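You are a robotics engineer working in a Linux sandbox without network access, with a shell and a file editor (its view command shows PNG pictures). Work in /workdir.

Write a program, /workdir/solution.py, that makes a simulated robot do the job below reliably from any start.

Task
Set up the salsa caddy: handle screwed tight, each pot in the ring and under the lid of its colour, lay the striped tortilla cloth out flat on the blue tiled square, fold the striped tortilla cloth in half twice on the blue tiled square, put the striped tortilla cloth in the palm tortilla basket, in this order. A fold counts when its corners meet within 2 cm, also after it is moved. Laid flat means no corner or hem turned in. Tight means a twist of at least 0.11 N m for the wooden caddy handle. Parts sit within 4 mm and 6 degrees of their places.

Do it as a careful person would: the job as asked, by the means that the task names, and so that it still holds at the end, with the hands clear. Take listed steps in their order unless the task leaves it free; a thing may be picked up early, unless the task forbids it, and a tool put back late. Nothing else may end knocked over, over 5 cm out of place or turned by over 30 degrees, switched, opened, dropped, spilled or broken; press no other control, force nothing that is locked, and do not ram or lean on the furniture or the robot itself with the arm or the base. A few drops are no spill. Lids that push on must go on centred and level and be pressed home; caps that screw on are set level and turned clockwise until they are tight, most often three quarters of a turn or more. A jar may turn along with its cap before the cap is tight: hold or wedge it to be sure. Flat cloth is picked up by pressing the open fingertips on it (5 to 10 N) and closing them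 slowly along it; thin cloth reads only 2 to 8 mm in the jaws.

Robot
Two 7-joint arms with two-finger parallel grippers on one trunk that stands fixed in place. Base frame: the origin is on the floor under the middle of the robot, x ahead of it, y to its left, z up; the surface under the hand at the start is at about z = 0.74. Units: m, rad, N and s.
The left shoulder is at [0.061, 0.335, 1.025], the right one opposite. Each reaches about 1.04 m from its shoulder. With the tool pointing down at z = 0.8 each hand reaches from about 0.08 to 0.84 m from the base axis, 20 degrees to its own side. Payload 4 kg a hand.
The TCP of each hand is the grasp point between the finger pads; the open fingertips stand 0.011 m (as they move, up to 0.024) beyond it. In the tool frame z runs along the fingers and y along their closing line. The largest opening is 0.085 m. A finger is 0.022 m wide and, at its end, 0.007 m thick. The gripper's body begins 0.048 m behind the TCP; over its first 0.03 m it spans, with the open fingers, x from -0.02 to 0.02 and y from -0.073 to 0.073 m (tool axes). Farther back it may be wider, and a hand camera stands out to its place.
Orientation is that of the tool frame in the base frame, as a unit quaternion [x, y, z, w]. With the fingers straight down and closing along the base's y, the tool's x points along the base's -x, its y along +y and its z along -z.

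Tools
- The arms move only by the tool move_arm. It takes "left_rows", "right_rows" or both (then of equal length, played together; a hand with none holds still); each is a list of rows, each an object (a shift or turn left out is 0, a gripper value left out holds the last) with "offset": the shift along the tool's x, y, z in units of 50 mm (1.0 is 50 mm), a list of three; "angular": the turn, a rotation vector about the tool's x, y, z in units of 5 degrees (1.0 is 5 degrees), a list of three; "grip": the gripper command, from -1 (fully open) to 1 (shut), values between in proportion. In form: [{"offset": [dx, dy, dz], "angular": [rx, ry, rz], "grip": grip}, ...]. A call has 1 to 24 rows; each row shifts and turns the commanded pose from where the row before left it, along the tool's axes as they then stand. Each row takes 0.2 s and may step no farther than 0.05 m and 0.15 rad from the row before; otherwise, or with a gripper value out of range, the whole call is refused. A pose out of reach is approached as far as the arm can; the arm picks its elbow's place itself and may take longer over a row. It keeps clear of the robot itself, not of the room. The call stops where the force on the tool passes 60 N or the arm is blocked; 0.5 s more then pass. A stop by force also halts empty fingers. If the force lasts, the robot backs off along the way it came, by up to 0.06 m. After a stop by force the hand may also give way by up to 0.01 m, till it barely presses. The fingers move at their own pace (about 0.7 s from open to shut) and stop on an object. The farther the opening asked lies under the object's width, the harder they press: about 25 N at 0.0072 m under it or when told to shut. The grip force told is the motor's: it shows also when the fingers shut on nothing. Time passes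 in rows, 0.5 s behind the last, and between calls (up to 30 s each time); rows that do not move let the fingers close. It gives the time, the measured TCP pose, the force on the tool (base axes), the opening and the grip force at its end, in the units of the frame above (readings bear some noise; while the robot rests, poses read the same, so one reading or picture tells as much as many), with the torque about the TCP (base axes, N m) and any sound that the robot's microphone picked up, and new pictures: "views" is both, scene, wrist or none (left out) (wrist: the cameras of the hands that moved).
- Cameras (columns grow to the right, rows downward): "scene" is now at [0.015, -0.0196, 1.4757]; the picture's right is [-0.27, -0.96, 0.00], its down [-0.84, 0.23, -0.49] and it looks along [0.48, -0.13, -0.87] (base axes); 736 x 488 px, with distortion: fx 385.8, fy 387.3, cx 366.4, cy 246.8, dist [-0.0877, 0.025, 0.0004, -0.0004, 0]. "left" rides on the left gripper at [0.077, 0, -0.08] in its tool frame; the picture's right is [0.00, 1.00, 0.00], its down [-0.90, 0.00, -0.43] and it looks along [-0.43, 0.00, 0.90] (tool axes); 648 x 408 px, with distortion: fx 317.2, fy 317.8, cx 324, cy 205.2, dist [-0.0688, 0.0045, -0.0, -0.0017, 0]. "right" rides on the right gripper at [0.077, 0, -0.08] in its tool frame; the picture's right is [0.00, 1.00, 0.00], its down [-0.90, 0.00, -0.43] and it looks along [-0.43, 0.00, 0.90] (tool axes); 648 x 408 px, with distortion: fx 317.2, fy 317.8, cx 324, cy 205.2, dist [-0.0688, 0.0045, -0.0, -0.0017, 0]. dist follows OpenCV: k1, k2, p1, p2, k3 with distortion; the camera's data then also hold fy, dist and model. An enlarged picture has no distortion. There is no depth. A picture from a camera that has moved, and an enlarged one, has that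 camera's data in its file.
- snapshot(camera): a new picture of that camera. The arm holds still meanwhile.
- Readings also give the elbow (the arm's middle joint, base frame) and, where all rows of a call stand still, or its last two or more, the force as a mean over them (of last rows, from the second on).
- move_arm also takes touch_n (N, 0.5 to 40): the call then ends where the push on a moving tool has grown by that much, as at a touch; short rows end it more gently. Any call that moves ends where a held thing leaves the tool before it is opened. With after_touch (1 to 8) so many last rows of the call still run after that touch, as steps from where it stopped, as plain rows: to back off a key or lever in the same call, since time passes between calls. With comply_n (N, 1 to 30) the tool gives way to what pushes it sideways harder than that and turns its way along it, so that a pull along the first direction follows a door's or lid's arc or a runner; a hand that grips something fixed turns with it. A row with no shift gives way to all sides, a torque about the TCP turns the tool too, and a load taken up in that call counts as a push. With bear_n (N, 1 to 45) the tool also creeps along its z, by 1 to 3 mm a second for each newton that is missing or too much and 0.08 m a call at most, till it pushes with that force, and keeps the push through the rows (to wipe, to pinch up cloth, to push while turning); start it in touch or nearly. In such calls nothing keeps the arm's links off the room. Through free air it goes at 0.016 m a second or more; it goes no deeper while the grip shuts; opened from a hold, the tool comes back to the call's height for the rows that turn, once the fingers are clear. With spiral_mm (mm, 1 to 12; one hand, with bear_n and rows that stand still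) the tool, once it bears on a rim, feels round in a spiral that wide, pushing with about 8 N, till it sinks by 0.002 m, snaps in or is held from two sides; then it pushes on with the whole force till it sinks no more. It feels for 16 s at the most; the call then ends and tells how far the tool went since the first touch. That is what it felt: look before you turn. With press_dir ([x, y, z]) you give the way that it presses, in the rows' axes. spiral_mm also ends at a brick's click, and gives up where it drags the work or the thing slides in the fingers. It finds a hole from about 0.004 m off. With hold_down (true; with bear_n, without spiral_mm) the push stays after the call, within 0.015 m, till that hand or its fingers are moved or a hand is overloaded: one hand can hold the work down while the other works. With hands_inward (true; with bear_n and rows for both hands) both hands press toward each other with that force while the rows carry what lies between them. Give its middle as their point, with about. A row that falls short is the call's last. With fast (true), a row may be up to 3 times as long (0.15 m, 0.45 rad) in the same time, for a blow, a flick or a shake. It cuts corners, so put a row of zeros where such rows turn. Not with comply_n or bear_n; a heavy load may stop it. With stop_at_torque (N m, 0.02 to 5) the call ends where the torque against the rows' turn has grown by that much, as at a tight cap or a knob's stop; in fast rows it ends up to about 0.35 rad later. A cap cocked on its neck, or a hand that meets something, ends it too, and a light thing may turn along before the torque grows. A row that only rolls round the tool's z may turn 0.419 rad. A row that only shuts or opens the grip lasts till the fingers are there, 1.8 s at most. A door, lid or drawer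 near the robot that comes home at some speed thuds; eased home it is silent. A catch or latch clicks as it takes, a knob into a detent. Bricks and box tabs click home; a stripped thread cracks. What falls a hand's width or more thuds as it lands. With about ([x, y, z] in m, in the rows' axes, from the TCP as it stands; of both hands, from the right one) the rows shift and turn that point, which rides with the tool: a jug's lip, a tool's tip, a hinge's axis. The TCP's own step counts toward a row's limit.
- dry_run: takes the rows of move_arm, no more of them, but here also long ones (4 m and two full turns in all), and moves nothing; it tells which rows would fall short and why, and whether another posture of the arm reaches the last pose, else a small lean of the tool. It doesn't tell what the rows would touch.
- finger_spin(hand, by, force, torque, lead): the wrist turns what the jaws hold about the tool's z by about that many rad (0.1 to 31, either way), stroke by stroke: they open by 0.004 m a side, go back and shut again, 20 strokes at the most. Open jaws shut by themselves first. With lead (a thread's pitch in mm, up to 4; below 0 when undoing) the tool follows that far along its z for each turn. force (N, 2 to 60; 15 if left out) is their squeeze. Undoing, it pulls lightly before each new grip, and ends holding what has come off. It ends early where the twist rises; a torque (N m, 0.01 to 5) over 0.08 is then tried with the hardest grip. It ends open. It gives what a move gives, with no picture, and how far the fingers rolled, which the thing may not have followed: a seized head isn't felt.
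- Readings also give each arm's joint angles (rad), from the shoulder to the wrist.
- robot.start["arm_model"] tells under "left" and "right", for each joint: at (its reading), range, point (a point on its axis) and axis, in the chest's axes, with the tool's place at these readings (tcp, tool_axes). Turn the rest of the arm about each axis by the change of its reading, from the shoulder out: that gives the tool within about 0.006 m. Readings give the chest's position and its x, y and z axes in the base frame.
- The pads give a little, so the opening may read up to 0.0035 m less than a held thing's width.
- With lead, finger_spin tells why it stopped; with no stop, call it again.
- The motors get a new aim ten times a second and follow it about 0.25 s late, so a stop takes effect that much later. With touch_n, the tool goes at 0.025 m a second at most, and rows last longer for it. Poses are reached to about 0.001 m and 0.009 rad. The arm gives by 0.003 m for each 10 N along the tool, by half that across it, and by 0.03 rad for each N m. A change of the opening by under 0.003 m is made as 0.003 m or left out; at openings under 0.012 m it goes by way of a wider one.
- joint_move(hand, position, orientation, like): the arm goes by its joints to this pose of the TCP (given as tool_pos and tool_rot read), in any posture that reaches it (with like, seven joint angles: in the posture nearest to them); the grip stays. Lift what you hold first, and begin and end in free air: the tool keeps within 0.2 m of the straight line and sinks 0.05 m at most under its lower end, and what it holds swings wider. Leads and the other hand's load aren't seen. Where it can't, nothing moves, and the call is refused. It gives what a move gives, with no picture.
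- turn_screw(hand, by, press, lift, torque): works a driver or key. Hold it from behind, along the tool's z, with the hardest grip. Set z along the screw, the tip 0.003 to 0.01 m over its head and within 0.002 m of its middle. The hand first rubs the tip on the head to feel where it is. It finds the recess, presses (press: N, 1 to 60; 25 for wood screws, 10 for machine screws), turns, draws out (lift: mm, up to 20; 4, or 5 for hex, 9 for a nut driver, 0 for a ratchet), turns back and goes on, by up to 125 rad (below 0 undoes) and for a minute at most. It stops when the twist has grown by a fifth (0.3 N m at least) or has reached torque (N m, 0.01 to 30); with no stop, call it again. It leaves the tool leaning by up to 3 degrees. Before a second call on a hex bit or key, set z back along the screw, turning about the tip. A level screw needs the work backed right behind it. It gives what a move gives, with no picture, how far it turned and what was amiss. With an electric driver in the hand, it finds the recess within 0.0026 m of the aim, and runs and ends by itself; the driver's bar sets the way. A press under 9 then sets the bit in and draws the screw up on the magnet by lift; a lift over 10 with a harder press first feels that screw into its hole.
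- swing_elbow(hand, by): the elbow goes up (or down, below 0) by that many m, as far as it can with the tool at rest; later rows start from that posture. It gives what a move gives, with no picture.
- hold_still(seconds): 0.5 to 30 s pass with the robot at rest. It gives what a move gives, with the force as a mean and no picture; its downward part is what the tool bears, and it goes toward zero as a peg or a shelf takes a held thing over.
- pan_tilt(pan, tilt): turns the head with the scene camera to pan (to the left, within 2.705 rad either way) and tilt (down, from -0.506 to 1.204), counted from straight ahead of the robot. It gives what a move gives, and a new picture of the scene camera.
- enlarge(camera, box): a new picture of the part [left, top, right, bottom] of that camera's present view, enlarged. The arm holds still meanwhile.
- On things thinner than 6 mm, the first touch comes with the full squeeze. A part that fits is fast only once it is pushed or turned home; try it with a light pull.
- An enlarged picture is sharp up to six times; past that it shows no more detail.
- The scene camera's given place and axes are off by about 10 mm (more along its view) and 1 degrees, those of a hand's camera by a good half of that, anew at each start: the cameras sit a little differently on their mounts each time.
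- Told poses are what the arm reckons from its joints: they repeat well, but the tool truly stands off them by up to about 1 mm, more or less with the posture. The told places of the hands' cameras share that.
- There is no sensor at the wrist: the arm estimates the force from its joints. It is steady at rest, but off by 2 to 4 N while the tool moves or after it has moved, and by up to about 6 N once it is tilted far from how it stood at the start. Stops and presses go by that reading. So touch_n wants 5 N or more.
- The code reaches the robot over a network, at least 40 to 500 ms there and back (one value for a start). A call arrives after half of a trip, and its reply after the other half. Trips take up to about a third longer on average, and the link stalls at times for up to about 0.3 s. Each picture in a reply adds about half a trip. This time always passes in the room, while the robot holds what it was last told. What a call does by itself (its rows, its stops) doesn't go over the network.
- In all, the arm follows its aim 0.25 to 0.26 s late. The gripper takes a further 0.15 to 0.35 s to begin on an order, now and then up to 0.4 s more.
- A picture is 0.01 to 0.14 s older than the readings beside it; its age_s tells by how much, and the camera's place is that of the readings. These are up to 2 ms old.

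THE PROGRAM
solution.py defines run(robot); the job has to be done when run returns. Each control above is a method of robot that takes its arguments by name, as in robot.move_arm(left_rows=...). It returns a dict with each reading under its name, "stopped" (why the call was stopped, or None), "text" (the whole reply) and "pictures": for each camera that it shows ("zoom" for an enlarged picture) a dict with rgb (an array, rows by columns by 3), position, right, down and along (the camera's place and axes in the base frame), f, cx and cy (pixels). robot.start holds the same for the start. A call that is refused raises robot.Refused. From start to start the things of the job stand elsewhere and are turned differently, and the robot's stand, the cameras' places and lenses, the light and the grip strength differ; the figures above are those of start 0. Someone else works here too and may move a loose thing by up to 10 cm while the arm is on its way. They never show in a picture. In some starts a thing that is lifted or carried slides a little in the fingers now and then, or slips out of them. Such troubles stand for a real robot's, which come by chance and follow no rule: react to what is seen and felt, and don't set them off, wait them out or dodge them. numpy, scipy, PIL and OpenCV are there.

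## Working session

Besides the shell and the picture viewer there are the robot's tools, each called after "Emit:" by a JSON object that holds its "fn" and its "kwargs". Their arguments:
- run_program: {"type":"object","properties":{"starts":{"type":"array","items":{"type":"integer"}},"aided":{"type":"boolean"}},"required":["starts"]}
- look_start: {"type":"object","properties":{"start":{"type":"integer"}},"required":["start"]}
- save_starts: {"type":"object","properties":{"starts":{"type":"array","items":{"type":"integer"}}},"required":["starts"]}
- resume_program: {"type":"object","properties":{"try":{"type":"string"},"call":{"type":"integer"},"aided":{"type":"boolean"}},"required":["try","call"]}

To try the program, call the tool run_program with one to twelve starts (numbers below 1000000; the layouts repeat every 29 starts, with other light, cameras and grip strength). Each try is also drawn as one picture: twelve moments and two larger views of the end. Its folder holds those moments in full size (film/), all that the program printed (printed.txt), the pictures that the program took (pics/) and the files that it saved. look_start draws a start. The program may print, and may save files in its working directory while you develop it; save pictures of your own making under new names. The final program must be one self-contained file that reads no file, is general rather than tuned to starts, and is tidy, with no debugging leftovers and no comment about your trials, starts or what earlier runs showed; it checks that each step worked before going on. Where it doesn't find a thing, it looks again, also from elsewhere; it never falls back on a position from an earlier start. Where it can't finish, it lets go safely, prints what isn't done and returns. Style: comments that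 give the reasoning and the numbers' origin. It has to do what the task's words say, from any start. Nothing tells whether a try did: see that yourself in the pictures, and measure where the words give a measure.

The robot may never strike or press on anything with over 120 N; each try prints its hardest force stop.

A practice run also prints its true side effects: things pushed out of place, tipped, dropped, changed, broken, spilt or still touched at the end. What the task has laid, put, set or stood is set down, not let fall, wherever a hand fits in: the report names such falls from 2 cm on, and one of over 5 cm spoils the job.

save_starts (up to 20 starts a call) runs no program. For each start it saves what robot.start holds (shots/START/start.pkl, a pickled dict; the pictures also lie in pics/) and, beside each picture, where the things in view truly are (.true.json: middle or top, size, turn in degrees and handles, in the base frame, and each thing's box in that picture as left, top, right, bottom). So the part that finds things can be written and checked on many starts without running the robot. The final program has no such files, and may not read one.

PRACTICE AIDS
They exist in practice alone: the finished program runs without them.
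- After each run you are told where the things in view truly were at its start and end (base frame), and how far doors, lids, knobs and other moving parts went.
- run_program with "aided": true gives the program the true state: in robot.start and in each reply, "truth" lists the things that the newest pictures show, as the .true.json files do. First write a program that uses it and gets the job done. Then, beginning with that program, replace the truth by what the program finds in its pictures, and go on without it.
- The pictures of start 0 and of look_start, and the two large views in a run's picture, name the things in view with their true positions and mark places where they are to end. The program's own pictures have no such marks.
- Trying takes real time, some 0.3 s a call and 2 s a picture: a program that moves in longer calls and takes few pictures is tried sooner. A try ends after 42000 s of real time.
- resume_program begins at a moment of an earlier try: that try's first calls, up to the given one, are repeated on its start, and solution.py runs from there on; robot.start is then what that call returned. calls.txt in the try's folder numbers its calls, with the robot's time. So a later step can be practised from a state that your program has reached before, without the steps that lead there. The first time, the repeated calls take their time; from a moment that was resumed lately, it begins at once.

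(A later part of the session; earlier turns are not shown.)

```bash
cd /workdir/dev; wc -l src/*.py; cat build.py; cat full.py pe.py dbg.py; ls ../runs | tail -15
```

```text
   151 src/00_head.py
   148 src/10_camera.py
   196 src/20_motion.py
   247 src/30_parts.py
   312 src/40_caddy.py
   228 src/50_sheet.py
   187 src/55_grip.py
   398 src/60_cloth.py
    54 src/90_main.py
  1921 total
import glob,sys
def source(extra=()):
    return ''.join(open(f).read() for f in sorted(glob.glob('/workdir/dev/src/*.py'))).rstrip('\n')+'\n'+''.join('\n'+open(f).read() for f in extra)
if __name__=='__main__':
    open('/workdir/dev/sol.py','w').write(source())
    open('/workdir/solution.py','w').write(source(sys.argv[1:]))
    compile(open('/workdir/solution.py').read(),'solution.py','exec')
_run=run; _fw=find_workplace
def find_workplace(rig):
    sq=_fw(rig); keep('cal',(sq.centre,sq.yaw,rig.mounts,TRUTH)); return sq
_cj=ClothJob.__init__
def _dcj(self,*a):
    log('NOTE act CADDY@%d'%self_clock(a[0]))
    for n in ['stone caddy base',*NAME.values()]:
        if n in TRUTH: log('CEND',n,TRUTH[n]['centre'],TRUTH[n]['tilt'],TRUTH[n]['foot_top_z'])
    _cj(self,*a)
def self_clock(rig): return rig.state['clock']
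ClothJob.__init__=_dcj
class Enough(Exception): pass
_lk=ClothJob.look; LIMIT=90
def _dlk(self):
    if _k[0]>=LIMIT: raise Enough()
    return _lk(self)
ClothJob.look=_dlk; ROUNDS=30
def run(robot):
    try: _run(robot); log('NOTE DONE')
    except Exception: log(_tb.format_exc())
    if TRUTH: o=own(); log('NOTE act END %.0f'%(1e3*np.linalg.norm(o[:,None]-o,axis=2).max()))
PEEK=True; REAL=5400
# ---- debug wrapper (development only)
import time as _time, pickle as _pickle, builtins as _b, traceback as _tb
np.set_printoptions(precision=4,suppress=True,linewidth=200)
TRUTH={}; REAL=5000
def log(*a):
    with open('out.txt','a') as f: _b.print(*a,file=f)
_call=Rig.call
_n=[0]; _t0=_time.time()
def _note(r,name,args):
    for x in r.get('truth') or []: TRUTH[x['name']]=x
    with open('log.pkl','ab') as f:
        _pickle.dump((_n[0],name,{k:v for k,v in r.items() if k!='pictures'}),f)
def _dcall(self,control,**k):
    if _time.time()-_t0>REAL: raise TimeoutError()
    try: r=_call(self,control,**k)
    except Trouble as e:
        log('   REFUSED',control,e); raise
    _n[0]+=1
    _note(r,control,k)
    if 'left_tool_pos' in r and control not in('snapshot','enlarge'):
        hs=[h for h in HANDS if h+'_rows' in k or k.get('hand')==h]
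        extra=[l for l in r['text'].split('\n') if not l.startswith(('left_','right_','chest','head','clock','truth','stopped','left joints allow','right joints allow'))]
        opts={a:b for a,b in k.items() if not a.endswith('_rows') and a not in('position','orientation','like')}
        log(f"  #{_n[0]} {control} t={r['clock']} real={_time.time()-_t0:.0f}",opts or '',*[f"{h[0]}[{len(k.get(h+'_rows',()))}] p={r[h+'_tool_pos']} F={r[h+'_ft_force']} Mz={r[h+'_moment'][2]} o={r[h+'_opening']} g={r[h+'_finger_force']} q7={r[h+'_joint angles'][6]} e={r[h+'_elbow']}" for h in hs],r['stopped'] or '',extra or '')
    else: log(f"  #{_n[0]} {control}",k.get('camera',''))
    return r
Rig.call=_dcall
_init=Rig.__init__
def _dinit(self,robot):
    _init(self,robot); _note(robot.start,'start',{})
Rig.__init__=_dinit
def keep(name,obj): _pickle.dump(obj,open(name+'.pkl','wb'))
NAME={'red pot':'red salsa pot','green pot':'green salsa pot','white pot':'white cream pot','red lid':'red pot lid','green lid':'green pot lid','white lid':'white pot lid','brown handle':'wooden caddy handle'}
HALF={'pot':.021,'lid':.015,'handle':.062}
def perr(p):
    t=TRUTH.get(NAME.get(str(p)))
    s=f"{p} s{p.support:.2f} t{np.degrees(p.tilt):.0f}"
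    return s+(f"/{t['tilt']} e{((p.at(HALF[p.kind])-t['centre'])*1e3).round(1)}" if t else f" {p.foot}")
def note(tag,*a):
    log('NOTE',tag,*[perr(x) if isinstance(x,Part) and tag!='seat' else (round(float(x),4) if isinstance(x,(float,np.floating)) else x) for x in a])
def print(*a): log('PRINT',*a)
_lay=Layout.__init__
def _dlay(self,*a):
    _lay(self,*a); t=TRUTH.get('stone caddy base')
    log('NOTE layout stud',((self.stud-t['centre'])[:2]*1e3).round(1) if t else self.stud,' | '.join(perr(t) if t.kind!='ring' else '%.2f'%t.support for t in self.tops.values()),'H %.2f'%self.handle.support,'loose',*['%s%s%.2f'%(p.colour[0],p.kind[0],p.support) for p in self.loose.values()])
Layout.__init__=_dlay
ROUNDS=13; _k=[0]; PEEK=False
def own(): return np.array(TRUTH['striped tortilla cloth']['own_corners'])
def keep_look(view):
    _k[0]+=1; keep('look%02d'%_k[0],('' if view.camera=='scene' else '*',view.picture,TRUTH.get('striped tortilla cloth')))
def note_sheet(job,s):
    t=TRUTH.get('striped tortilla cloth')
    log('NOTE look',_k[0],'open %.2f str %.2f sides %s blunt %s'%(s.open,s.straight,(s.sides*1e3).round(),(s.blunt*1e3).round()) if s else None,*((t['lies_open'],(np.c_[job.square.local(own()),own()[:,2]-TABLE]*1000).round().astype(int).tolist()) if t else ()))
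def peek(rig):
    if PEEK:
        rig.snap('left'); log('PEEK',((own()-TRUTH['blue tiled square'].get('top',TRUTH['blue tiled square'].get('centre')))*1000).round().astype(int).tolist())
def hanging(pair): pass
104_start207
104_start217
104_start219
105_start208
105_start209
105_start210
105_start211
105_start212
105_start213
105_start214
105_start227
105_start230
105_start231
105_start259
105_start260
```

```bash
cd /workdir/dev; cat src/60_cloth.py
```

```text
# ---------------------------------------------------------------- the cloth's steps

# Ways of laying hanging cloth down, as (x from where its middle is to lie, height of the fingertips).
# They begin at a shallow slope, so that the lower hem is dragged into trailing, and go on at
# 45 degrees, at which the cloth neither slides nor piles up.
LAY_WHOLE = [(-0.18, 0.258), (-0.09, 0.218), (0.058, 0.055), (0.088, 0.025), (0.076, 0.004)]
# A loose layer or a curled corner that lands on the slippery tiles tucks under all the same. Drawn
# up over the table's front edge, 0.215 m from the square's middle, or the basket's rim, it must trail.
WHOLE_OVER_EDGE = [(-0.255, 0.29, 0.3), (-0.255, 0.19, 0.3), (-0.09, 0.13), (0.05, 0.04)] + LAY_WHOLE[-2:]
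FOLD_OVER_EDGE = [(-0.245, 0.175, 0.4), (-0.245, 0.06, 0.4), (-0.19, 0.025, 0.4), (0.04, 0.012, 0.4)]
LAY_IN_BASKET = [(-0.135, 0.2), (-0.135, 0.145), (-0.025, 0.095), (0.057, 0.022), (0.066, 0.013)]
SLACK = 0.014               # a line of the cloth that is seen so much too short has a kink; a smooth one lacks up to 0.012
PATIENCE = 3600             # s of the robot's clock, after which the cloth is given up; one go at it takes about 500


def shaped(sheet, length, width, tolerance):
    """Whether the cloth's outline has these sides, and its stripes show no pleat."""
    return np.all(np.abs(sheet.sides - [length, width] * 2) < tolerance) and sheet.straight > 0.89


def is_flat(sheet):
    """A hem that is turned in takes 0.015 m or more off the sides, and 0.05 off the share that lies open."""
    return shaped(sheet, CLOTH, CLOTH, 0.016) and sheet.blunt.max() < 0.01 and 0.96 < sheet.open < 1.02


def is_halved(sheet):
    """Layers that miss each other by the 2 cm allowed make a side 1 cm longer, or a corner blunt."""
    return shaped(sheet, CLOTH, CLOTH / 2, 0.01) and sheet.blunt.max() < 0.0115


def is_quartered(sheet):
    """The same for the packet. All four corners lie near left, and miss each other mostly along the left side."""
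    return shaped(sheet, CLOTH / 2, CLOTH / 2, [0.0085, 0.011, 0.011, 0.011]) and sheet.blunt[1] < 0.0095


class ClothJob:
    """Spreads the cloth on the square, folds it twice and puts it in the basket."""

    def __init__(self, rig, square, caddy_centre):
        self.rig, self.square = rig, square
        self.stand_back()
        self.beside = [Block(Frame(caddy_centre), 2 * radius, radius, height)       # base with pots, knobs, handle
                       for radius, height in ((BASE_RADIUS, 0.065), (0.073, 0.085), (0.015, 0.143))]
        self.beside += find_board(rig.zoom(square.world((-0.08, -0.3)), 0.22), square)
        # The cloth has 0.027 m to spare on each side of the square; use them to leave the fingers room.
        hem = square.world(np.linspace((-CLOTH / 2, -CLOTH / 2), (CLOTH / 2, -CLOTH / 2), 30))
        crowding = 0.045 - min(block.outside(hem).min() for block in self.beside)
        self.spot = Frame(square.world((0, np.clip(crowding, 0, 0.014))), square.yaw)
        note("board", [(square.local(b.frame.centre), b.straight) for b in self.beside[3:]], crowding)
        self.basket = None
        self.lead = np.zeros(2)     # the side at which the hem that was held last has come to lie

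    @property
    def blocks(self):
        """What the hands must keep off: also all that stands 0.055 m or more behind the square."""
        return self.beside + [self.basket, Block(Frame(self.square.world((0.53, 0)), self.square.yaw), 0.6, 0, 0.27)]

    # ---- looking

    def stand_back(self):
        """Take both hands out of the head's view of the square."""
        rig = self.rig
        if min(rig.pos(hand)[2] for hand in HANDS) < TABLE + 0.19:
            rig.move(Leg({hand: within_reach(hand, *rig.raised(hand, 0.2)) for hand in HANDS}))
        rig.move(Leg({hand: reaching(hand, above((0.46, 0.6 * self.square.centre[1] + 0.38 * SIDE[hand]), 0.31), np.pi)
                      for hand in HANDS}))
        for hand in HANDS:
            rig.unwind(hand)

    def views_of(self, xy):
        """Views of a place left of the square: the head's, then the left hand's from two sides."""
        yield self.rig.zoom(xy, 0.3)
        for shift in (0.0, 0.08):
            yield self.rig.look_from("left", xy + (shift, -shift), 0.45)

    def look_at_basket(self):
        near = self.square.world((-0.06, 0.32))
        for view in self.views_of(near):
            self.basket = find_basket(view, near)
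            if self.basket:
                return
        raise Trouble("the basket was not seen")

    def look(self):
        """The cloth on and about the square, or None if it is not there."""
        self.stand_back()
        view = self.rig.zoom(self.square.world((0.02, 0.02)), 0.29)
        keep_look(view)
        try:
            return Sheet(view, Chart(self.square, (-0.21, 0.25), (-0.25, 0.3), 0.0015), self.beside)
        except Trouble:
            return None

    def on_square(self, sheet):
        return sheet is not None and np.abs(self.square.local(sheet.edge)).max() < SQUARE / 2

    def check_basket(self):
        self.stand_back()
        view = self.rig.look_from("left", self.basket.frame.centre, 0.33)
        keep_look(view)
        inside = Chart(self.basket.frame, (-BASKET / 2, BASKET / 2), (-BASKET / 2, BASKET / 2), 0.001)
        sheet = Sheet(view, inside, (), 0.01, fabric_on_weave)
        note_sheet(self, sheet)
        # A top layer that has slid may stay within the outline, but its stripes then bend.
        if not is_quartered(sheet) or sheet.straight < 0.925 or self.basket.outside(sheet.edge).max() > -0.002:
            raise Trouble("the cloth is not seen folded in the basket")

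    # ---- spreading

    def trail(self, xy, yaw, opening=PINCH):
        """Hang the cloth up by one place and drag it down across the square, which draws a corner out behind."""
        rig, hand = self.rig, "left"
        rig.move(Leg({hand: tips_at(hand, xy, 0.17, yaw)}, opening=opening), Leg({hand: tips_at(hand, xy, 0.014, yaw)}, 0.12))
        if not pinch(rig, {hand: tips_at(hand, xy, 0, yaw)}):
            raise Trouble("the pinch got no cloth")
        rig.go(hand, tips_at(hand, xy + 0.1 * (self.spot.centre - xy), 0.32, yaw), 0.18)
        self.drag_down(hand)

    def drag_down(self, hand):
        start, end = self.spot.world([(-0.15, -0.07), (0.12, 0.1)])
        yaw = np.pi - 0.6 * SIDE[hand]
        self.rig.move(Leg({hand: tips_at(hand, self.spot.world((0.03, 0.08)), 0.41, yaw)}, 0.18),
                      Leg({hand: tips_at(hand, start, 0.39, yaw)}, 0.12))
        check_hold(self.rig, [hand])
        self.rig.move(*(Leg({hand: tips_at(hand, start + share * (end - start), 0.39 - 0.38 * share, yaw)}, 0.15)
                        for share in (0.25, 0.5, 0.75, 1)))
        self.rig.move(Leg({hand: None}, opening=PINCH, rows=4), Leg({hand: tips_at(hand, end, 0.2, yaw)}, 0.15))

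    def trail_by_any(self, grips, opening=PINCH):
        """Trail the cloth by the first of these (place, yaw) at which the left hand has room."""
        for xy, yaw in grips:
            for turn in sorted((yaw, yaw + np.pi), key=lambda angle: abs(wrist_turn("left", xy, angle))):
                if room("left", tips_at("left", xy, 0, turn), self.blocks) > 0.012 and abs(wrist_turn("left", xy, turn)) < 2.7:
                    return self.trail(xy, turn, opening)
        raise Trouble("there is no room for a hand at the cloth")

    def fetch(self):
        """Bring the cloth to the square from wherever it lies."""
        chart = Chart(self.square, (-0.22, 0.45), (-0.3, 0.6), 0.002)
        for view in self.views_of(self.square.world((0.12, 0.33))):
            stripes = find_stripes(view, chart, 0.03)
            if stripes is not None:
                break
        else:
            raise Trouble("the cloth was not seen")
        # Seen from straight above, the heap's unknown height no longer shifts it.
        closer = find_stripes(self.rig.look_from("left", stripes.mean(axis=0), 0.33), chart, 0.03)
        stripes = stripes if closer is None else closer
        middle = stripes.mean(axis=0) + 0.015 * unit(self.square.centre - stripes.mean(axis=0))
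        self.trail_by_any(((xy, np.pi) for xy in [middle] + sorted(stripes[::10], key=lambda xy: dist(xy, middle))), 0.05)

    def plan_spread(self, places, inward):
        """The pair that takes the cloth by two places, and the direction (+1: away from the robot)
        in which it is then laid: the held hem goes first, so that its tuck opens outward."""
        plans = []
        for left, right in (places, places[::-1]):
            start = station(left, right)
            way = -np.sign(toward(start[2]) @ inward)
            if abs(start[2]) < CROSSED:
                route = stations(self.spot, start[3], [(-0.19 * way, 0.3), (0.12 * way, 0.004)])
                plans.append((Pair(self.rig, self.blocks, [start] + route), way))
        return max(plans, key=lambda plan: plan[0].margin + 0.002 * plan[1])

    def spread(self, pair, way, opening, over_edge):
        """Hang the cloth up by two places, draw it taut between them and lay it down on the square."""
        rig, span = self.rig, pair.place[3]
        pair.come_down(opening)
        if not pair.pinch(pair.place):
            pair.smooth_out(pair.place)
            raise Trouble("a pinch got no cloth")
        hang = np.hypot(CLOTH, CLOTH - span)        # down to the farthest corner
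        pair.lift(0.16, stations(self.spot, span, [(-0.04 * way, hang + 0.02)])[0])
        if span < CLOTH - 2 * INSET - 0.015:
            taut = pair.glide([altered(pair.place, CLOTH - 2 * INSET)], 0.015, touch_n=5)
            span = dist(*(rig.pos(hand) + fingertips(0) * rig.rot(hand)[:, 2] for hand in HANDS)) - 0.01 * taut
            note("stretched", taut, span, [rig.opening(hand) for hand in HANDS])
            check_hold(rig, HANDS)
            pair.glide([altered(pair.place, span)])
        path = [(way * x, z) for x, z in [(-0.19, hang - 0.008)] + LAY_WHOLE]
        pair.glide(stations(self.spot, span, WHOLE_OVER_EDGE if over_edge else path))
        check_hold(rig, HANDS)
        # The last step back has brushed the hem outward; the hands go on and apart as they open.
        pair.smooth_out(stations(self.spot, span + 0.008, [(0.12 * way, 0.004)])[0])

    def pulls(self, sheet):
        """For each hem and diagonal: its number, how much it needs a pull, the places to press on,
        and where these must go to have it taut."""
        for side in range(4):
            ends = [side, (side + 1) % 4]
            first, second = sheet.corners[ends]
            hem, outward = Frame(first, heading(second - first)), toward(self.spot.yaw + (side + 1) * np.pi / 2)
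            local = hem.local(sheet.edge)
            reach = local[np.abs(local[:, 1]) < 0.016, 0]
            low, high = reach.min(), reach.max()
            places = hem.world([(low - 0.003, 0.012), (high + 0.003, 0.012)])       # on its outermost 8 mm
            shares = 0.003 + np.maximum([low, dist(first, second) - high], 0)       # the blunter end goes farther
            apart = np.clip(CLOTH + 0.006 - (high - low), 0.012, 0.045) * shares / shares.sum() * [-1, 1]
            # A hem is also drawn out toward its place, the more urgently if the opposite one lies beyond its own.
            short = CLOTH / 2 - 0.012 - (places - self.spot.centre) @ outward
            beyond = np.max((self.spot.centre - sheet.ends) @ outward) - CLOTH / 2
            yield (side, max(CLOTH - dist(*sheet.ends[ends]), beyond - 0.006), places,
                   places + np.outer(apart, hem.axes[0]) - np.outer(np.maximum(short, 0.002), hem.axes[1]))
        # Unequal diagonals make the first fold's halves miss each other lengthwise; the bend that they take
        # acts like 4 mm more on the first one. The shorter one is pulled after all hems.
        skew = dist(*sheet.corners[::2]) - dist(*sheet.corners[1::2]) + 0.004
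        ends = sheet.ends[int(skew > 0)::2]
        lack, outward = np.clip(np.sqrt(2) * CLOTH - dist(*ends), 0.008, 0.024), unit(ends - ends[::-1])
        for inset in (0.005, 0.025):
            yield 4, SLACK * (abs(skew) > 0.007), ends - inset * outward, ends + (lack / 2 - inset) * outward

    def plan_slide(self, places, goals):
        """The pair that slides from two places to their goals, and the station at which it ends."""
        routes = [[station(*places[::order]), station(*goals[::order])] for order in (1, -1)]
        return max(((Pair(self.rig, self.blocks, route), route[1]) for route in routes if abs(route[0][2]) < CROSSED),
                   key=lambda plan: plan[0].margin)

    def stretch(self, sheet, done):
        """Make the most needed pull that is not yet `done`. That takes out pleats, and the kinks that
        pinches leave near corners, which no hanging undoes. Returns whether there was one to make."""
        for line, need, places, goals in sorted(self.pulls(sheet), key=lambda pull: -pull[1]):
            if need >= SLACK and line not in done:
                pair, end = self.plan_slide(places, goals)
                note("act", "S%d:%d%s" % (line, need * 1000, "" if pair.margin > 0.002 else "x"))
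                if pair.margin > 0.002:
                    done.add(line)
                    pair.come_down(0.005)
                    pair.slide(end, 9)
                    pair.leave()
                    return True
        return False

    def iron(self, sheet, done):
        """Stroke the bluntest corner outward, unless that is `done`: one that has curled up stays so,
        however often the cloth is hung. Returns whether there was a stroke to make."""
        number = np.argmax(sheet.blunt)
        corner, inward = sheet.corners[number], unit(sheet.centre - sheet.corners[number])
        if not 0.009 < sheet.blunt[number] < 0.04 or ("corner", number) in done:
            return False
        start = corner + (2 * sheet.blunt[number] + 0.022) * inward       # a finger's width inside its tip
        pair, end = self.plan_slide([start, start + 0.15 * inward], [corner, start + 0.15 * inward])
        note("act", "I%d:%d%s" % (number, sheet.blunt[number] * 1000, "" if pair.margin > 0.002 else "x"))
        if pair.margin <= 0.002:
            return False
        done.add(("corner", number))
        pair.come_down(0.005)
        pair.stroke(min(HANDS, key=lambda hand: dist(self.rig.pos(hand), corner)), end)
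        pair.leave()
        return True

    def open_further(self, sheet, idle):
        """Spread the cloth by its best handhold, or trail it if it has none. The hem that was held
        last may lie turned in, which can't be told by its looks; its marks are lowered. The more
        rounds have been `idle`, the more chance has a say, so that a vain choice is not made for ever."""
        luck = np.random.default_rng(len(sheet.edge))
        chance = 0.03 + idle * (0.06 if sheet.open < 0.75 else 0.03)
        # A narrower pinch farther out takes fewer layers, but also misses more often.
        inset, opening = (INSET - 0.01, PINCH - 0.008) if idle % 3 and sheet.open < 0.6 else (INSET, PINCH)
        nearly = sheet.open > 0.8       # then it is to go over the edge, which it can't by its near hem
        holds = [(mark + 0.2 * min(self.lead @ inward, 0) - 0.25 * nearly * max(self.spot.axes[0] @ inward, 0)
                  + chance * luck.normal(), places, inward) for mark, places, inward in sheet.handholds(inset)]
        least, self.lead = 3 * chance * luck.random(), np.zeros(2)
        for mark, places, inward in sorted(holds, key=lambda hold: -hold[0])[:8]:
            if mark > least and dist(*places) > 0.075:
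                pair, way = self.plan_spread(places, inward)
                note("hold", mark, self.square.local(places).tolist(), way, pair.margin)
                if pair.margin > 0.004:
                    self.lead = way * self.spot.axes[0]
                    return self.spread(pair, way, opening, nearly and way > 0)
        tips = sorted(sheet.tips, key=lambda tip: -tip.true - 4 * dist(tip.point, sheet.centre) + 2 * chance * luck.normal())
        note("trail")
        return self.trail_by_any([(tip.point + 0.055 * tip.inward, heading(tip.inward) + np.pi / 2) for tip in tips]
                                 + [(sheet.centre, np.pi)])

    def flatten(self):
        best, idle, done = 0, 0, set()
        while self.rig.state["clock"] < PATIENCE:
            sheet = self.look()
            self.look_at_basket()
            note_sheet(self, sheet)
            try:
                if sheet is None or np.abs(self.square.local(sheet.centre)).max() > SQUARE / 2:
                    self.fetch()
                elif sheet.open > 0.955 and self.iron(sheet, done):
                    continue
                elif sheet.open > 0.78 and sheet.blunt.max() < 0.025 and self.stretch(sheet, done):
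                    continue
                elif self.on_square(sheet) and is_flat(sheet):
                    return sheet
                else:
                    best, idle = (sheet.open, 0) if sheet.open > best + 0.03 or idle > 4 else (best, idle + 1)
                    done.clear()
                    self.open_further(sheet, idle)
            except Trouble as trouble:
                print(f"flatten: {trouble}")
                self.recover()
        raise Trouble("the cloth did not come to lie flat")

    def recover(self):
        """After a slip or a stop: lay down what a hand still holds, and free both hands."""
        rig = self.rig
        holding = [hand for hand in HANDS if HELD < rig.opening(hand) < 0.011 and rig.pos(hand)[2] > TABLE + 0.07][:1]
        free = [hand for hand in HANDS if hand not in holding]
        rig.move(Leg(dict.fromkeys(free), opening=PINCH, rows=4))
        with contextlib.suppress(FellShort):
            rig.move(Leg({hand: within_reach(hand, *rig.raised(hand, 0.3 if holding else 0.2)) for hand in HANDS}))
            apart = np.append(rig.pos("left")[:2] - rig.pos("right")[:2], 0)
            shift = unit(apart) * max(0.0, 0.28 - np.linalg.norm(apart)) / len(free)
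            rig.move(Leg({hand: within_reach(hand, *rig.shifted(hand, SIDE[hand] * shift)) for hand in free}))
        for hand in free:
            rig.home(hand)
        for hand in holding:
            self.drag_down(hand)

    # ---- folding

    def carry_doubled(self, start, paths, opening, least=HELD, shift=(0, 0), **how):
        """Pinch the cloth at a station, let it hang from there, and lay it down along the paths,
        each of which comes with its frame. If a pinch misses, or the left jaws read under `least`,
        the ridge is smoothed out again instead. Returns whether the cloth was carried."""
        route = [place for frame, path in paths for place in stations(frame, start[3] - 0.001, path)]
        pair = Pair(self.rig, self.blocks, [start, route[0], altered(route[-1], height=0.05)])
        pair.come_down(opening)
        if not pair.pinch(start + [*shift, 0, 0, 0, 0], **how) or self.rig.opening("left") < least:
            pair.smooth_out(start, opening + 0.01)
            return False
        peek(self.rig)
        pair.lift(route[0][4], route[0])
        peek(self.rig)
        pair.glide(route[1:], 0.1)
        check_hold(self.rig, HANDS)
        pair.let_go(0.022)
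        return True

    def fold_first(self, sheet, wider, _):
        """A pinch holds the cloth doubled, so a hem that is carried over comes down turned in.
        Instead the cloth is pinched on the line of the fold: its halves then hang side by side,
        and are laid down together."""
        left, right = sheet.corners[[0, 1]].mean(axis=0), sheet.corners[[2, 3]].mean(axis=0)
        start = station(left + 0.026 * unit(right - left), right + 0.026 * unit(left - right))
        # They take a bend to the right about their inner end, which brings the next fold across the robot.
        pivot, yaw = self.square.world((-0.125, -0.1)), self.square.yaw
        bend = [Frame(pivot + 0.14 * toward(yaw + np.pi / 2 - turn), yaw - turn) for turn in np.linspace(0, 1.2, 7)]
        paths = [(Frame(self.square.world((0, 0.04)), yaw), FOLD_OVER_EDGE[:2]),
                 *((frame, [(0, 0.04, 0.2)]) for frame in bend), (bend[-1], [(0.035, 0.012, 0.1)])]
        return self.carry_doubled(start, paths, PINCH + wider)

    def fold_second(self, sheet, wider, least):
        """The left side is the open one. The fingers hardly drag the lower layer there; it gets
        into the pinch only if that is well in from the hem, wide, and pressed hard."""
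        left, right = sheet.corners[[0, 1]].mean(axis=0), sheet.corners[[2, 3]].mean(axis=0)
        start = station(left + 0.03 * unit(right - left), right + 0.016 * unit(left - right))
        return self.carry_doubled(start, [(self.spot, FOLD_OVER_EDGE)], PINCH + 0.005 + wider, least, force=16, layered=True)

    def put_away(self, sheet, wider, least):
        """Take the packet by its last fold. The inner fingers stay in place while the outer ones
        push the fold up against them, so that the layers don't slide on each other."""
        self.look_at_basket()
        left, _, _, right = sheet.corners
        across, opening = unit(left - right), PINCH + wider
        start = station(left - 0.022 * across, right + 0.018 * across)
        start[:2] -= (opening / 2 - 0.017) * toward(start[2])
        return self.carry_doubled(start, [(self.basket.frame, LAY_IN_BASKET)], opening, least,
                                  (0.003 - opening / 2) * toward(start[2]), force=8, layered=True)

    def carry_out(self, step, sheet):
        """A missed pinch leaves the cloth as it was, and is tried again with wider jaws; in the end
        a thin one is taken too, and the next look decides."""
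        for wider, least in ((0, DOUBLE), (0.005, DOUBLE), (0.01, HELD)):
            carried = step(sheet, wider, least)
            note("act", step.__name__ + ("" if carried else "x"))
            if carried:
                return
            sheet = self.look()
            note_sheet(self, sheet)
            if not self.on_square(sheet):
                break
        raise Trouble("the pinches did not get the cloth")

    def go_through(self):
        sheet = self.flatten()
        for fold, is_done in ((self.fold_first, is_halved), (self.fold_second, is_quartered)):
            self.carry_out(fold, sheet)
            sheet = self.look()
            note_sheet(self, sheet)
            if not (self.on_square(sheet) and is_done(sheet)):
                raise Trouble("the corners do not meet after a fold")
        self.carry_out(self.put_away, sheet)
        self.check_basket()

    def do(self):
        """Layers can't be shifted one by one, so after any miss the cloth is spread out anew."""
        while self.rig.state["clock"] < PATIENCE:
            try:
                return self.go_through()
            except Trouble as trouble:
                print(f"cloth: {trouble}")
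                self.recover()
        raise Trouble("the time for the cloth is up")
```

```bash
cd /workdir/dev; cat src/55_grip.py src/90_main.py
```

```text
# ---------------------------------------------------------------- holding the cloth

PINCH = 0.04                # opening from which flat cloth buckles up surely, in a ridge 2 cm high
HELD = 0.0009               # shut jaws read 0, or 0.0015 and more with cloth in them
DOUBLE = 0.0022             # a ridge of one layer reads 0.0015 to 0.0021, one of two layers more
CROSSED = 1.7               # the line between the hands can't turn farther: the forearms would meet
# A hand as balls (x, y, z, radius) in its tool frame, measured in pictures: fingers and their
# links, the camera and its bracket, the box opposite to that, the body and the wrist.
HAND_SHAPE = np.array([(0, 0.02, 0.008, 0.014), (0, -0.02, 0.008, 0.014), (0, 0.035, -0.025, 0.018),
                       (0, -0.035, -0.025, 0.018), (0, 0.045, -0.06, 0.025), (0, -0.045, -0.06, 0.025),
                       (0.08, 0, -0.088, 0.024), (0.06, 0, -0.125, 0.025), (-0.042, 0, -0.085, 0.026),
                       (0, 0, -0.1, 0.045), (0, 0, -0.16, 0.05), (0, 0, -0.23, 0.06), (0, 0, -0.31, 0.07)])


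def hand_balls(hand, pose):
    """The hand's balls in the base frame, and one more for the forearm, on its way to the shoulder."""
    balls = np.column_stack([pose[0] + HAND_SHAPE[:, :3] @ pose[1].T, HAND_SHAPE[:, 3]])
    return np.vstack([balls, balls[-1] + [*0.11 * unit(SHOULDER[hand][:2] - balls[-1, :2]), 0, -0.02]])


def tips_at(hand, xy, height, yaw, lean=(0, 0, 0)):
    """The pose that has the fingertips at this place; on the table, level with each other if it can be."""
    arguments = hand, above(xy, height), pointing_down(yaw, lean), (0, 0, fingertips(PINCH / 2))
    pose = within_reach(*arguments, level_jaws=height < 0.03 and abs(arguments[2][2, 1]) < 0.01)
    reached = np.linalg.norm(wrist_of(pose) - SHOULDER[hand]) < WRIST_RANGE[1] + 0.003
    return pose if reached and pose[1][2, 2] < -np.cos(0.62) else within_reach(*arguments)


def wrist_of(pose):
    return pose[0] - WRIST_BACK * pose[1][:, 2]


def room(hand, pose, blocks):
    """The hand's gap to the blocks, and to the other upper arm, which the wrist meets 0.18 m from
    its shoulder. A lean that lifts a fingertip off the table counts as no room."""
    gap = min(block.clearance(hand_balls(hand, pose)) for block in blocks)
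    gap = min(gap, dist(wrist_of(pose), SHOULDER[OTHER[hand]]) - 0.19)
    return min(gap, 0.2 - abs(pose[1][2, 1])) if (pose[0] + fingertips(0) * pose[1][:, 2])[2] < TABLE + 0.0075 else gap


def press(rig, hands, force, **options):
    """Bear on the table with the fingertips; the push takes a second or two to build up."""
    for _ in range(5):
        rig.move(Leg(dict.fromkeys(hands), rows=4), bear_n=force, **options)
        if min(rig.force(hand)[2] for hand in hands) > force - 2:
            return


def level_with(rig, poses):
    """The poses, at the height at which the hands now bear on the table."""
    return {hand: (np.append(pos[:2], rig.pos(hand)[2]), rot) for hand, (pos, rot) in poses.items()}


def pinch(rig, goals, force=7, layered=False):
    """Press on the cloth and close slowly along it, while the hands slide to their goals. `layered`
    cloth is gathered in one go, or its lower layers would slide out. Otherwise the press is eased
    for the last 0.012 m, or the cloth would climb up outside the fingers and keep a kink; and the
    jaws pause at 0.005 m, since they give their full squeeze only to what they meet within 0.006 m.
    Returns whether every hand has got some."""
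    hands = list(goals)
    press(rig, hands, force)
    goals = level_with(rig, goals)
    for _ in range(3):
        with contextlib.suppress(Slipped):      # a heap that gives way between the fingers is reported so too
            width, rest = max(rig.opening(hand) for hand in hands), 0 if layered else 0.012
            gather = Leg(goals, opening=(width, rest), rows=max(1, (width - rest) / 0.0041))    # the jaws' least step is 0.003
            if layered:
                rig.move(gather, Leg(goals, rows=2), bear_n=force)
            else:
                rig.move(gather, bear_n=force)
                rig.move(*(Leg({hand: rig.shifted(hand, rise * UP) for hand in hands}, opening=opening, rows=rows)
                           for rise, opening, rows in ((0.0025, None, 1), (0.0035, 0.005, 3), (0.005, 0, 4))))
            break
    note("pinch", [rig.opening(hand) for hand in hands], [rig.state[hand + "_finger_force"] for hand in hands])
    return min(rig.opening(hand) for hand in hands) > HELD


def check_hold(rig, hands):
    if min(rig.opening(hand) for hand in hands) < HELD:
        raise Slipped("the cloth slipped out of the fingers")


def station(left, right, height=0.004):
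    """Where two hands stand together: x and y of their middle, the direction that has the left hand
    on its left, their distance, the height of their fingertips, and how far they lean ahead."""
    return np.array([*(left + right) / 2, wrap(heading(left - right) - np.pi / 2), dist(left, right), height, 0])


def altered(place, span=None, height=None):
    return np.array([*place[:3], place[3] if span is None else span, place[4] if height is None else height, place[5]])


def stations(frame, span, path):
    """The stations of a path that is given as (x in the frame, height) or (x, height, lean)."""
    return [np.array([*frame.world((x, 0)), frame.yaw, span, height, sum(lean)]) for x, height, *lean in path]


class Pair:
    """Both hands moving as one, their jaws closing across the line between them. Each has its
    camera on the outside or (flipped) on the inside, as suits the stations on its `route` best."""

    def __init__(self, rig, blocks, route):
        self.rig, self.blocks, self.place = rig, blocks, route[0]
        options = []
        for self.flips in itertools.product((0, np.pi), repeat=2):
            gaps, poses = zip(*map(self.stand, route))
            turns = np.unwrap([[wrist_turn(hand, pos, yaw_and_lean(rot)[0]) for hand, (pos, rot) in both.items()]
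                               for both in poses], axis=0)
            options.append((min(*gaps, 0.05 * (3.15 - np.abs(turns).max())) - 1e-4 * sum(self.flips), self.flips))
        self.margin, self.flips = max(options)

    def stand(self, place):
        """The least gap and the hands' poses at a station. The hands lean about their closing
        lines, no more than keeps them 0.015 m off each other and off what stands about."""
        frame, leans = Frame(place[:2], place[2]), np.arange(-0.45, 0.46, 0.05)
        yaws = place[2] + np.add(self.flips, (-np.pi / 2, np.pi / 2))
        poses = [[tips_at(hand, frame.world((0, SIDE[hand] * place[3] / 2)), place[4], yaw,
                          lean * pointing_down(yaw)[:, 1] + place[5] * np.append(frame.axes[1], 0))
                  for lean in leans] for hand, yaw in zip(HANDS, yaws)]
        left, right = (np.array([hand_balls(hand, pose) for pose in side]) for hand, side in zip(HANDS, poses))
        left, right = left[:, None, :, None], right[None, :, None, :]
        between = (np.linalg.norm(left[..., :3] - right[..., :3], axis=-1) - left[..., 3] - right[..., 3]).min(axis=(2, 3))
        free = np.minimum.outer(*([room(hand, pose, self.blocks) for pose in side] for hand, side in zip(HANDS, poses)))
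        gaps, slant = np.minimum(np.minimum(between, free), 0.015), np.add.outer(leans ** 2, leans ** 2)
        best = np.unravel_index(np.argmax(gaps - 0.04 * slant), gaps.shape)
        return gaps[best] - 0.01 * slant[best], {hand: side[number] for hand, side, number in zip(HANDS, poses, best)}

    def glide(self, route, speed=0.13, opening=None, **options):
        legs = []
        for place in route:
            steps = np.linspace(self.place, place, 2 + int(abs(place[2] - self.place[2]) / 0.24))[1:]
            legs += [Leg(self.stand(step)[1], speed if self.place[4] > 0.055 else speed / 2, opening) for step in steps]
            self.place = place
        return self.rig.move(*legs, **options)

    def come_down(self, opening=PINCH):
        """The hands turn while they are well apart, and above the caddy's handle (0.142 m)."""
        note("pair", self.place, self.flips, self.margin)
        if self.margin < 0:
            raise Trouble("there is no room for the hands at the cloth")
        self.glide([altered(self.place, max(self.place[3], 0.26), 0.19), altered(self.place, height=0.16),
                    altered(self.place, height=0.026),
                    altered(self.place, height=0.004 + fingertips(opening) - fingertips(PINCH))], 0.2, opening)

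    def lift(self, height, then):
        self.glide([altered(self.place, height=height), then])
        self.rig.move(Leg(dict.fromkeys(HANDS), rows=3))        # lets the cloth stop swinging
        note("lifted", [self.rig.opening(hand) for hand in HANDS])
        check_hold(self.rig, HANDS)

    def pinch(self, place, **how):
        self.place = place
        return pinch(self.rig, self.stand(place)[1], **how)

    def slide(self, place, force, **jaws):
        """Move with the fingertips pressed on: they grip the cloth better than the table does."""
        press(self.rig, HANDS, force)
        self.place = place
        self.rig.move(Leg(level_with(self.rig, self.stand(place)[1]), 0.04, **jaws), bear_n=force)

    def stroke(self, hand, place):
        """One hand slides lightly over the cloth, while the other holds it down three times as hard."""
        press(self.rig, [OTHER[hand]], 18, hold_down=True)
        press(self.rig, [hand], 6)
        self.place = place
        self.rig.move(Leg(level_with(self.rig, {hand: self.stand(place)[1][hand]}), 0.04), bear_n=6)

    def smooth_out(self, place, opening=PINCH):
        """Opening the jaws on the table draws the pinched ridge out flat."""
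        with contextlib.suppress(Slipped):      # the ridge is meant to leave them
            self.slide(place, 8, opening=(0.004, opening), rows=8)
        self.leave()

    def let_go(self, opening):
        self.rig.move(Leg(dict.fromkeys(HANDS), opening=opening, rows=4))
        self.leave()

    def leave(self):
        """The jaws open on the way up, so that no crease stays wedged between them."""
        for place, opening in ((altered(self.place, height=0.025), None), (altered(self.place, height=0.16), PINCH),
                               (altered(self.place, max(self.place[3], 0.26), 0.2), None)):
            try:
                self.glide([place], 0.2, opening)
            except Slipped:     # open fingers that come off the cloth can be reported so too
                self.glide([place], 0.2, opening)


# ---------------------------------------------------------------- the job

def find_workplace(rig):
    """Find the tiled square with the head, then use its stars to calibrate all three cameras."""
    for hand in HANDS:
        rig.home(hand)
    for aim in ((0.5, 0.0), (0.5, 0.25), (0.5, -0.25), (0.8, 0.0)):
        square = find_square(rig.turn_head(np.array(aim)))
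        if square:
            break
    else:
        raise Trouble("the blue tiled square was not seen")
    rig.turn_head(square.world((0, 0.05)))
    views = [rig.zoom(square.centre, 0.25)]
    for hand in HANDS:
        views += [rig.look_from(hand, square.world((x, y * SIDE[hand])), height, np.pi + turn * SIDE[hand])
                  for x, y, height, turn in ((0, 0.03, 0.4, 1.57), (0, 0.15, 0.36, 0), (0.04, 0, 0.3, 0),
                                             (0, -0.15, 0.36, 0), (0, 0, 0.4, -1.57))]
        rig.home(hand)
    square, rig.mounts = calibrate(views, square)
    return square


def persist(step, *arguments, tries=4):
    """Run a step, which looks anew each time, until it works."""
    for left in range(tries - 1, -1, -1):
        try:
            return step(*arguments)
        except Trouble as trouble:
            print(f"{step.__name__}: {trouble}")
            if not left:
                raise


def run(robot):
    rig = Rig(robot)
    undone = ["handle", *(f"{colour} {kind}" for kind in ("pot", "lid") for colour in COLOURS), "cloth"]
    try:
        square = persist(find_workplace, rig)
        caddy = Caddy(rig, square)
        persist(caddy.mount_handle)
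        undone.remove("handle")
        for colour, kind in itertools.product(persist(caddy.order), ("pot", "lid")):
            persist(caddy.place, kind, colour)
            undone.remove(f"{colour} {kind}")
        rig.home(caddy.hand)
        persist(ClothJob(rig, square, caddy.layout.stud).do)
        undone.remove("cloth")
    except Trouble:
        print("Not done:", ", ".join(undone))
    for hand in HANDS:
        with contextlib.suppress(Trouble):
            rig.go(hand, opening=OPEN)
            rig.home(hand)
```

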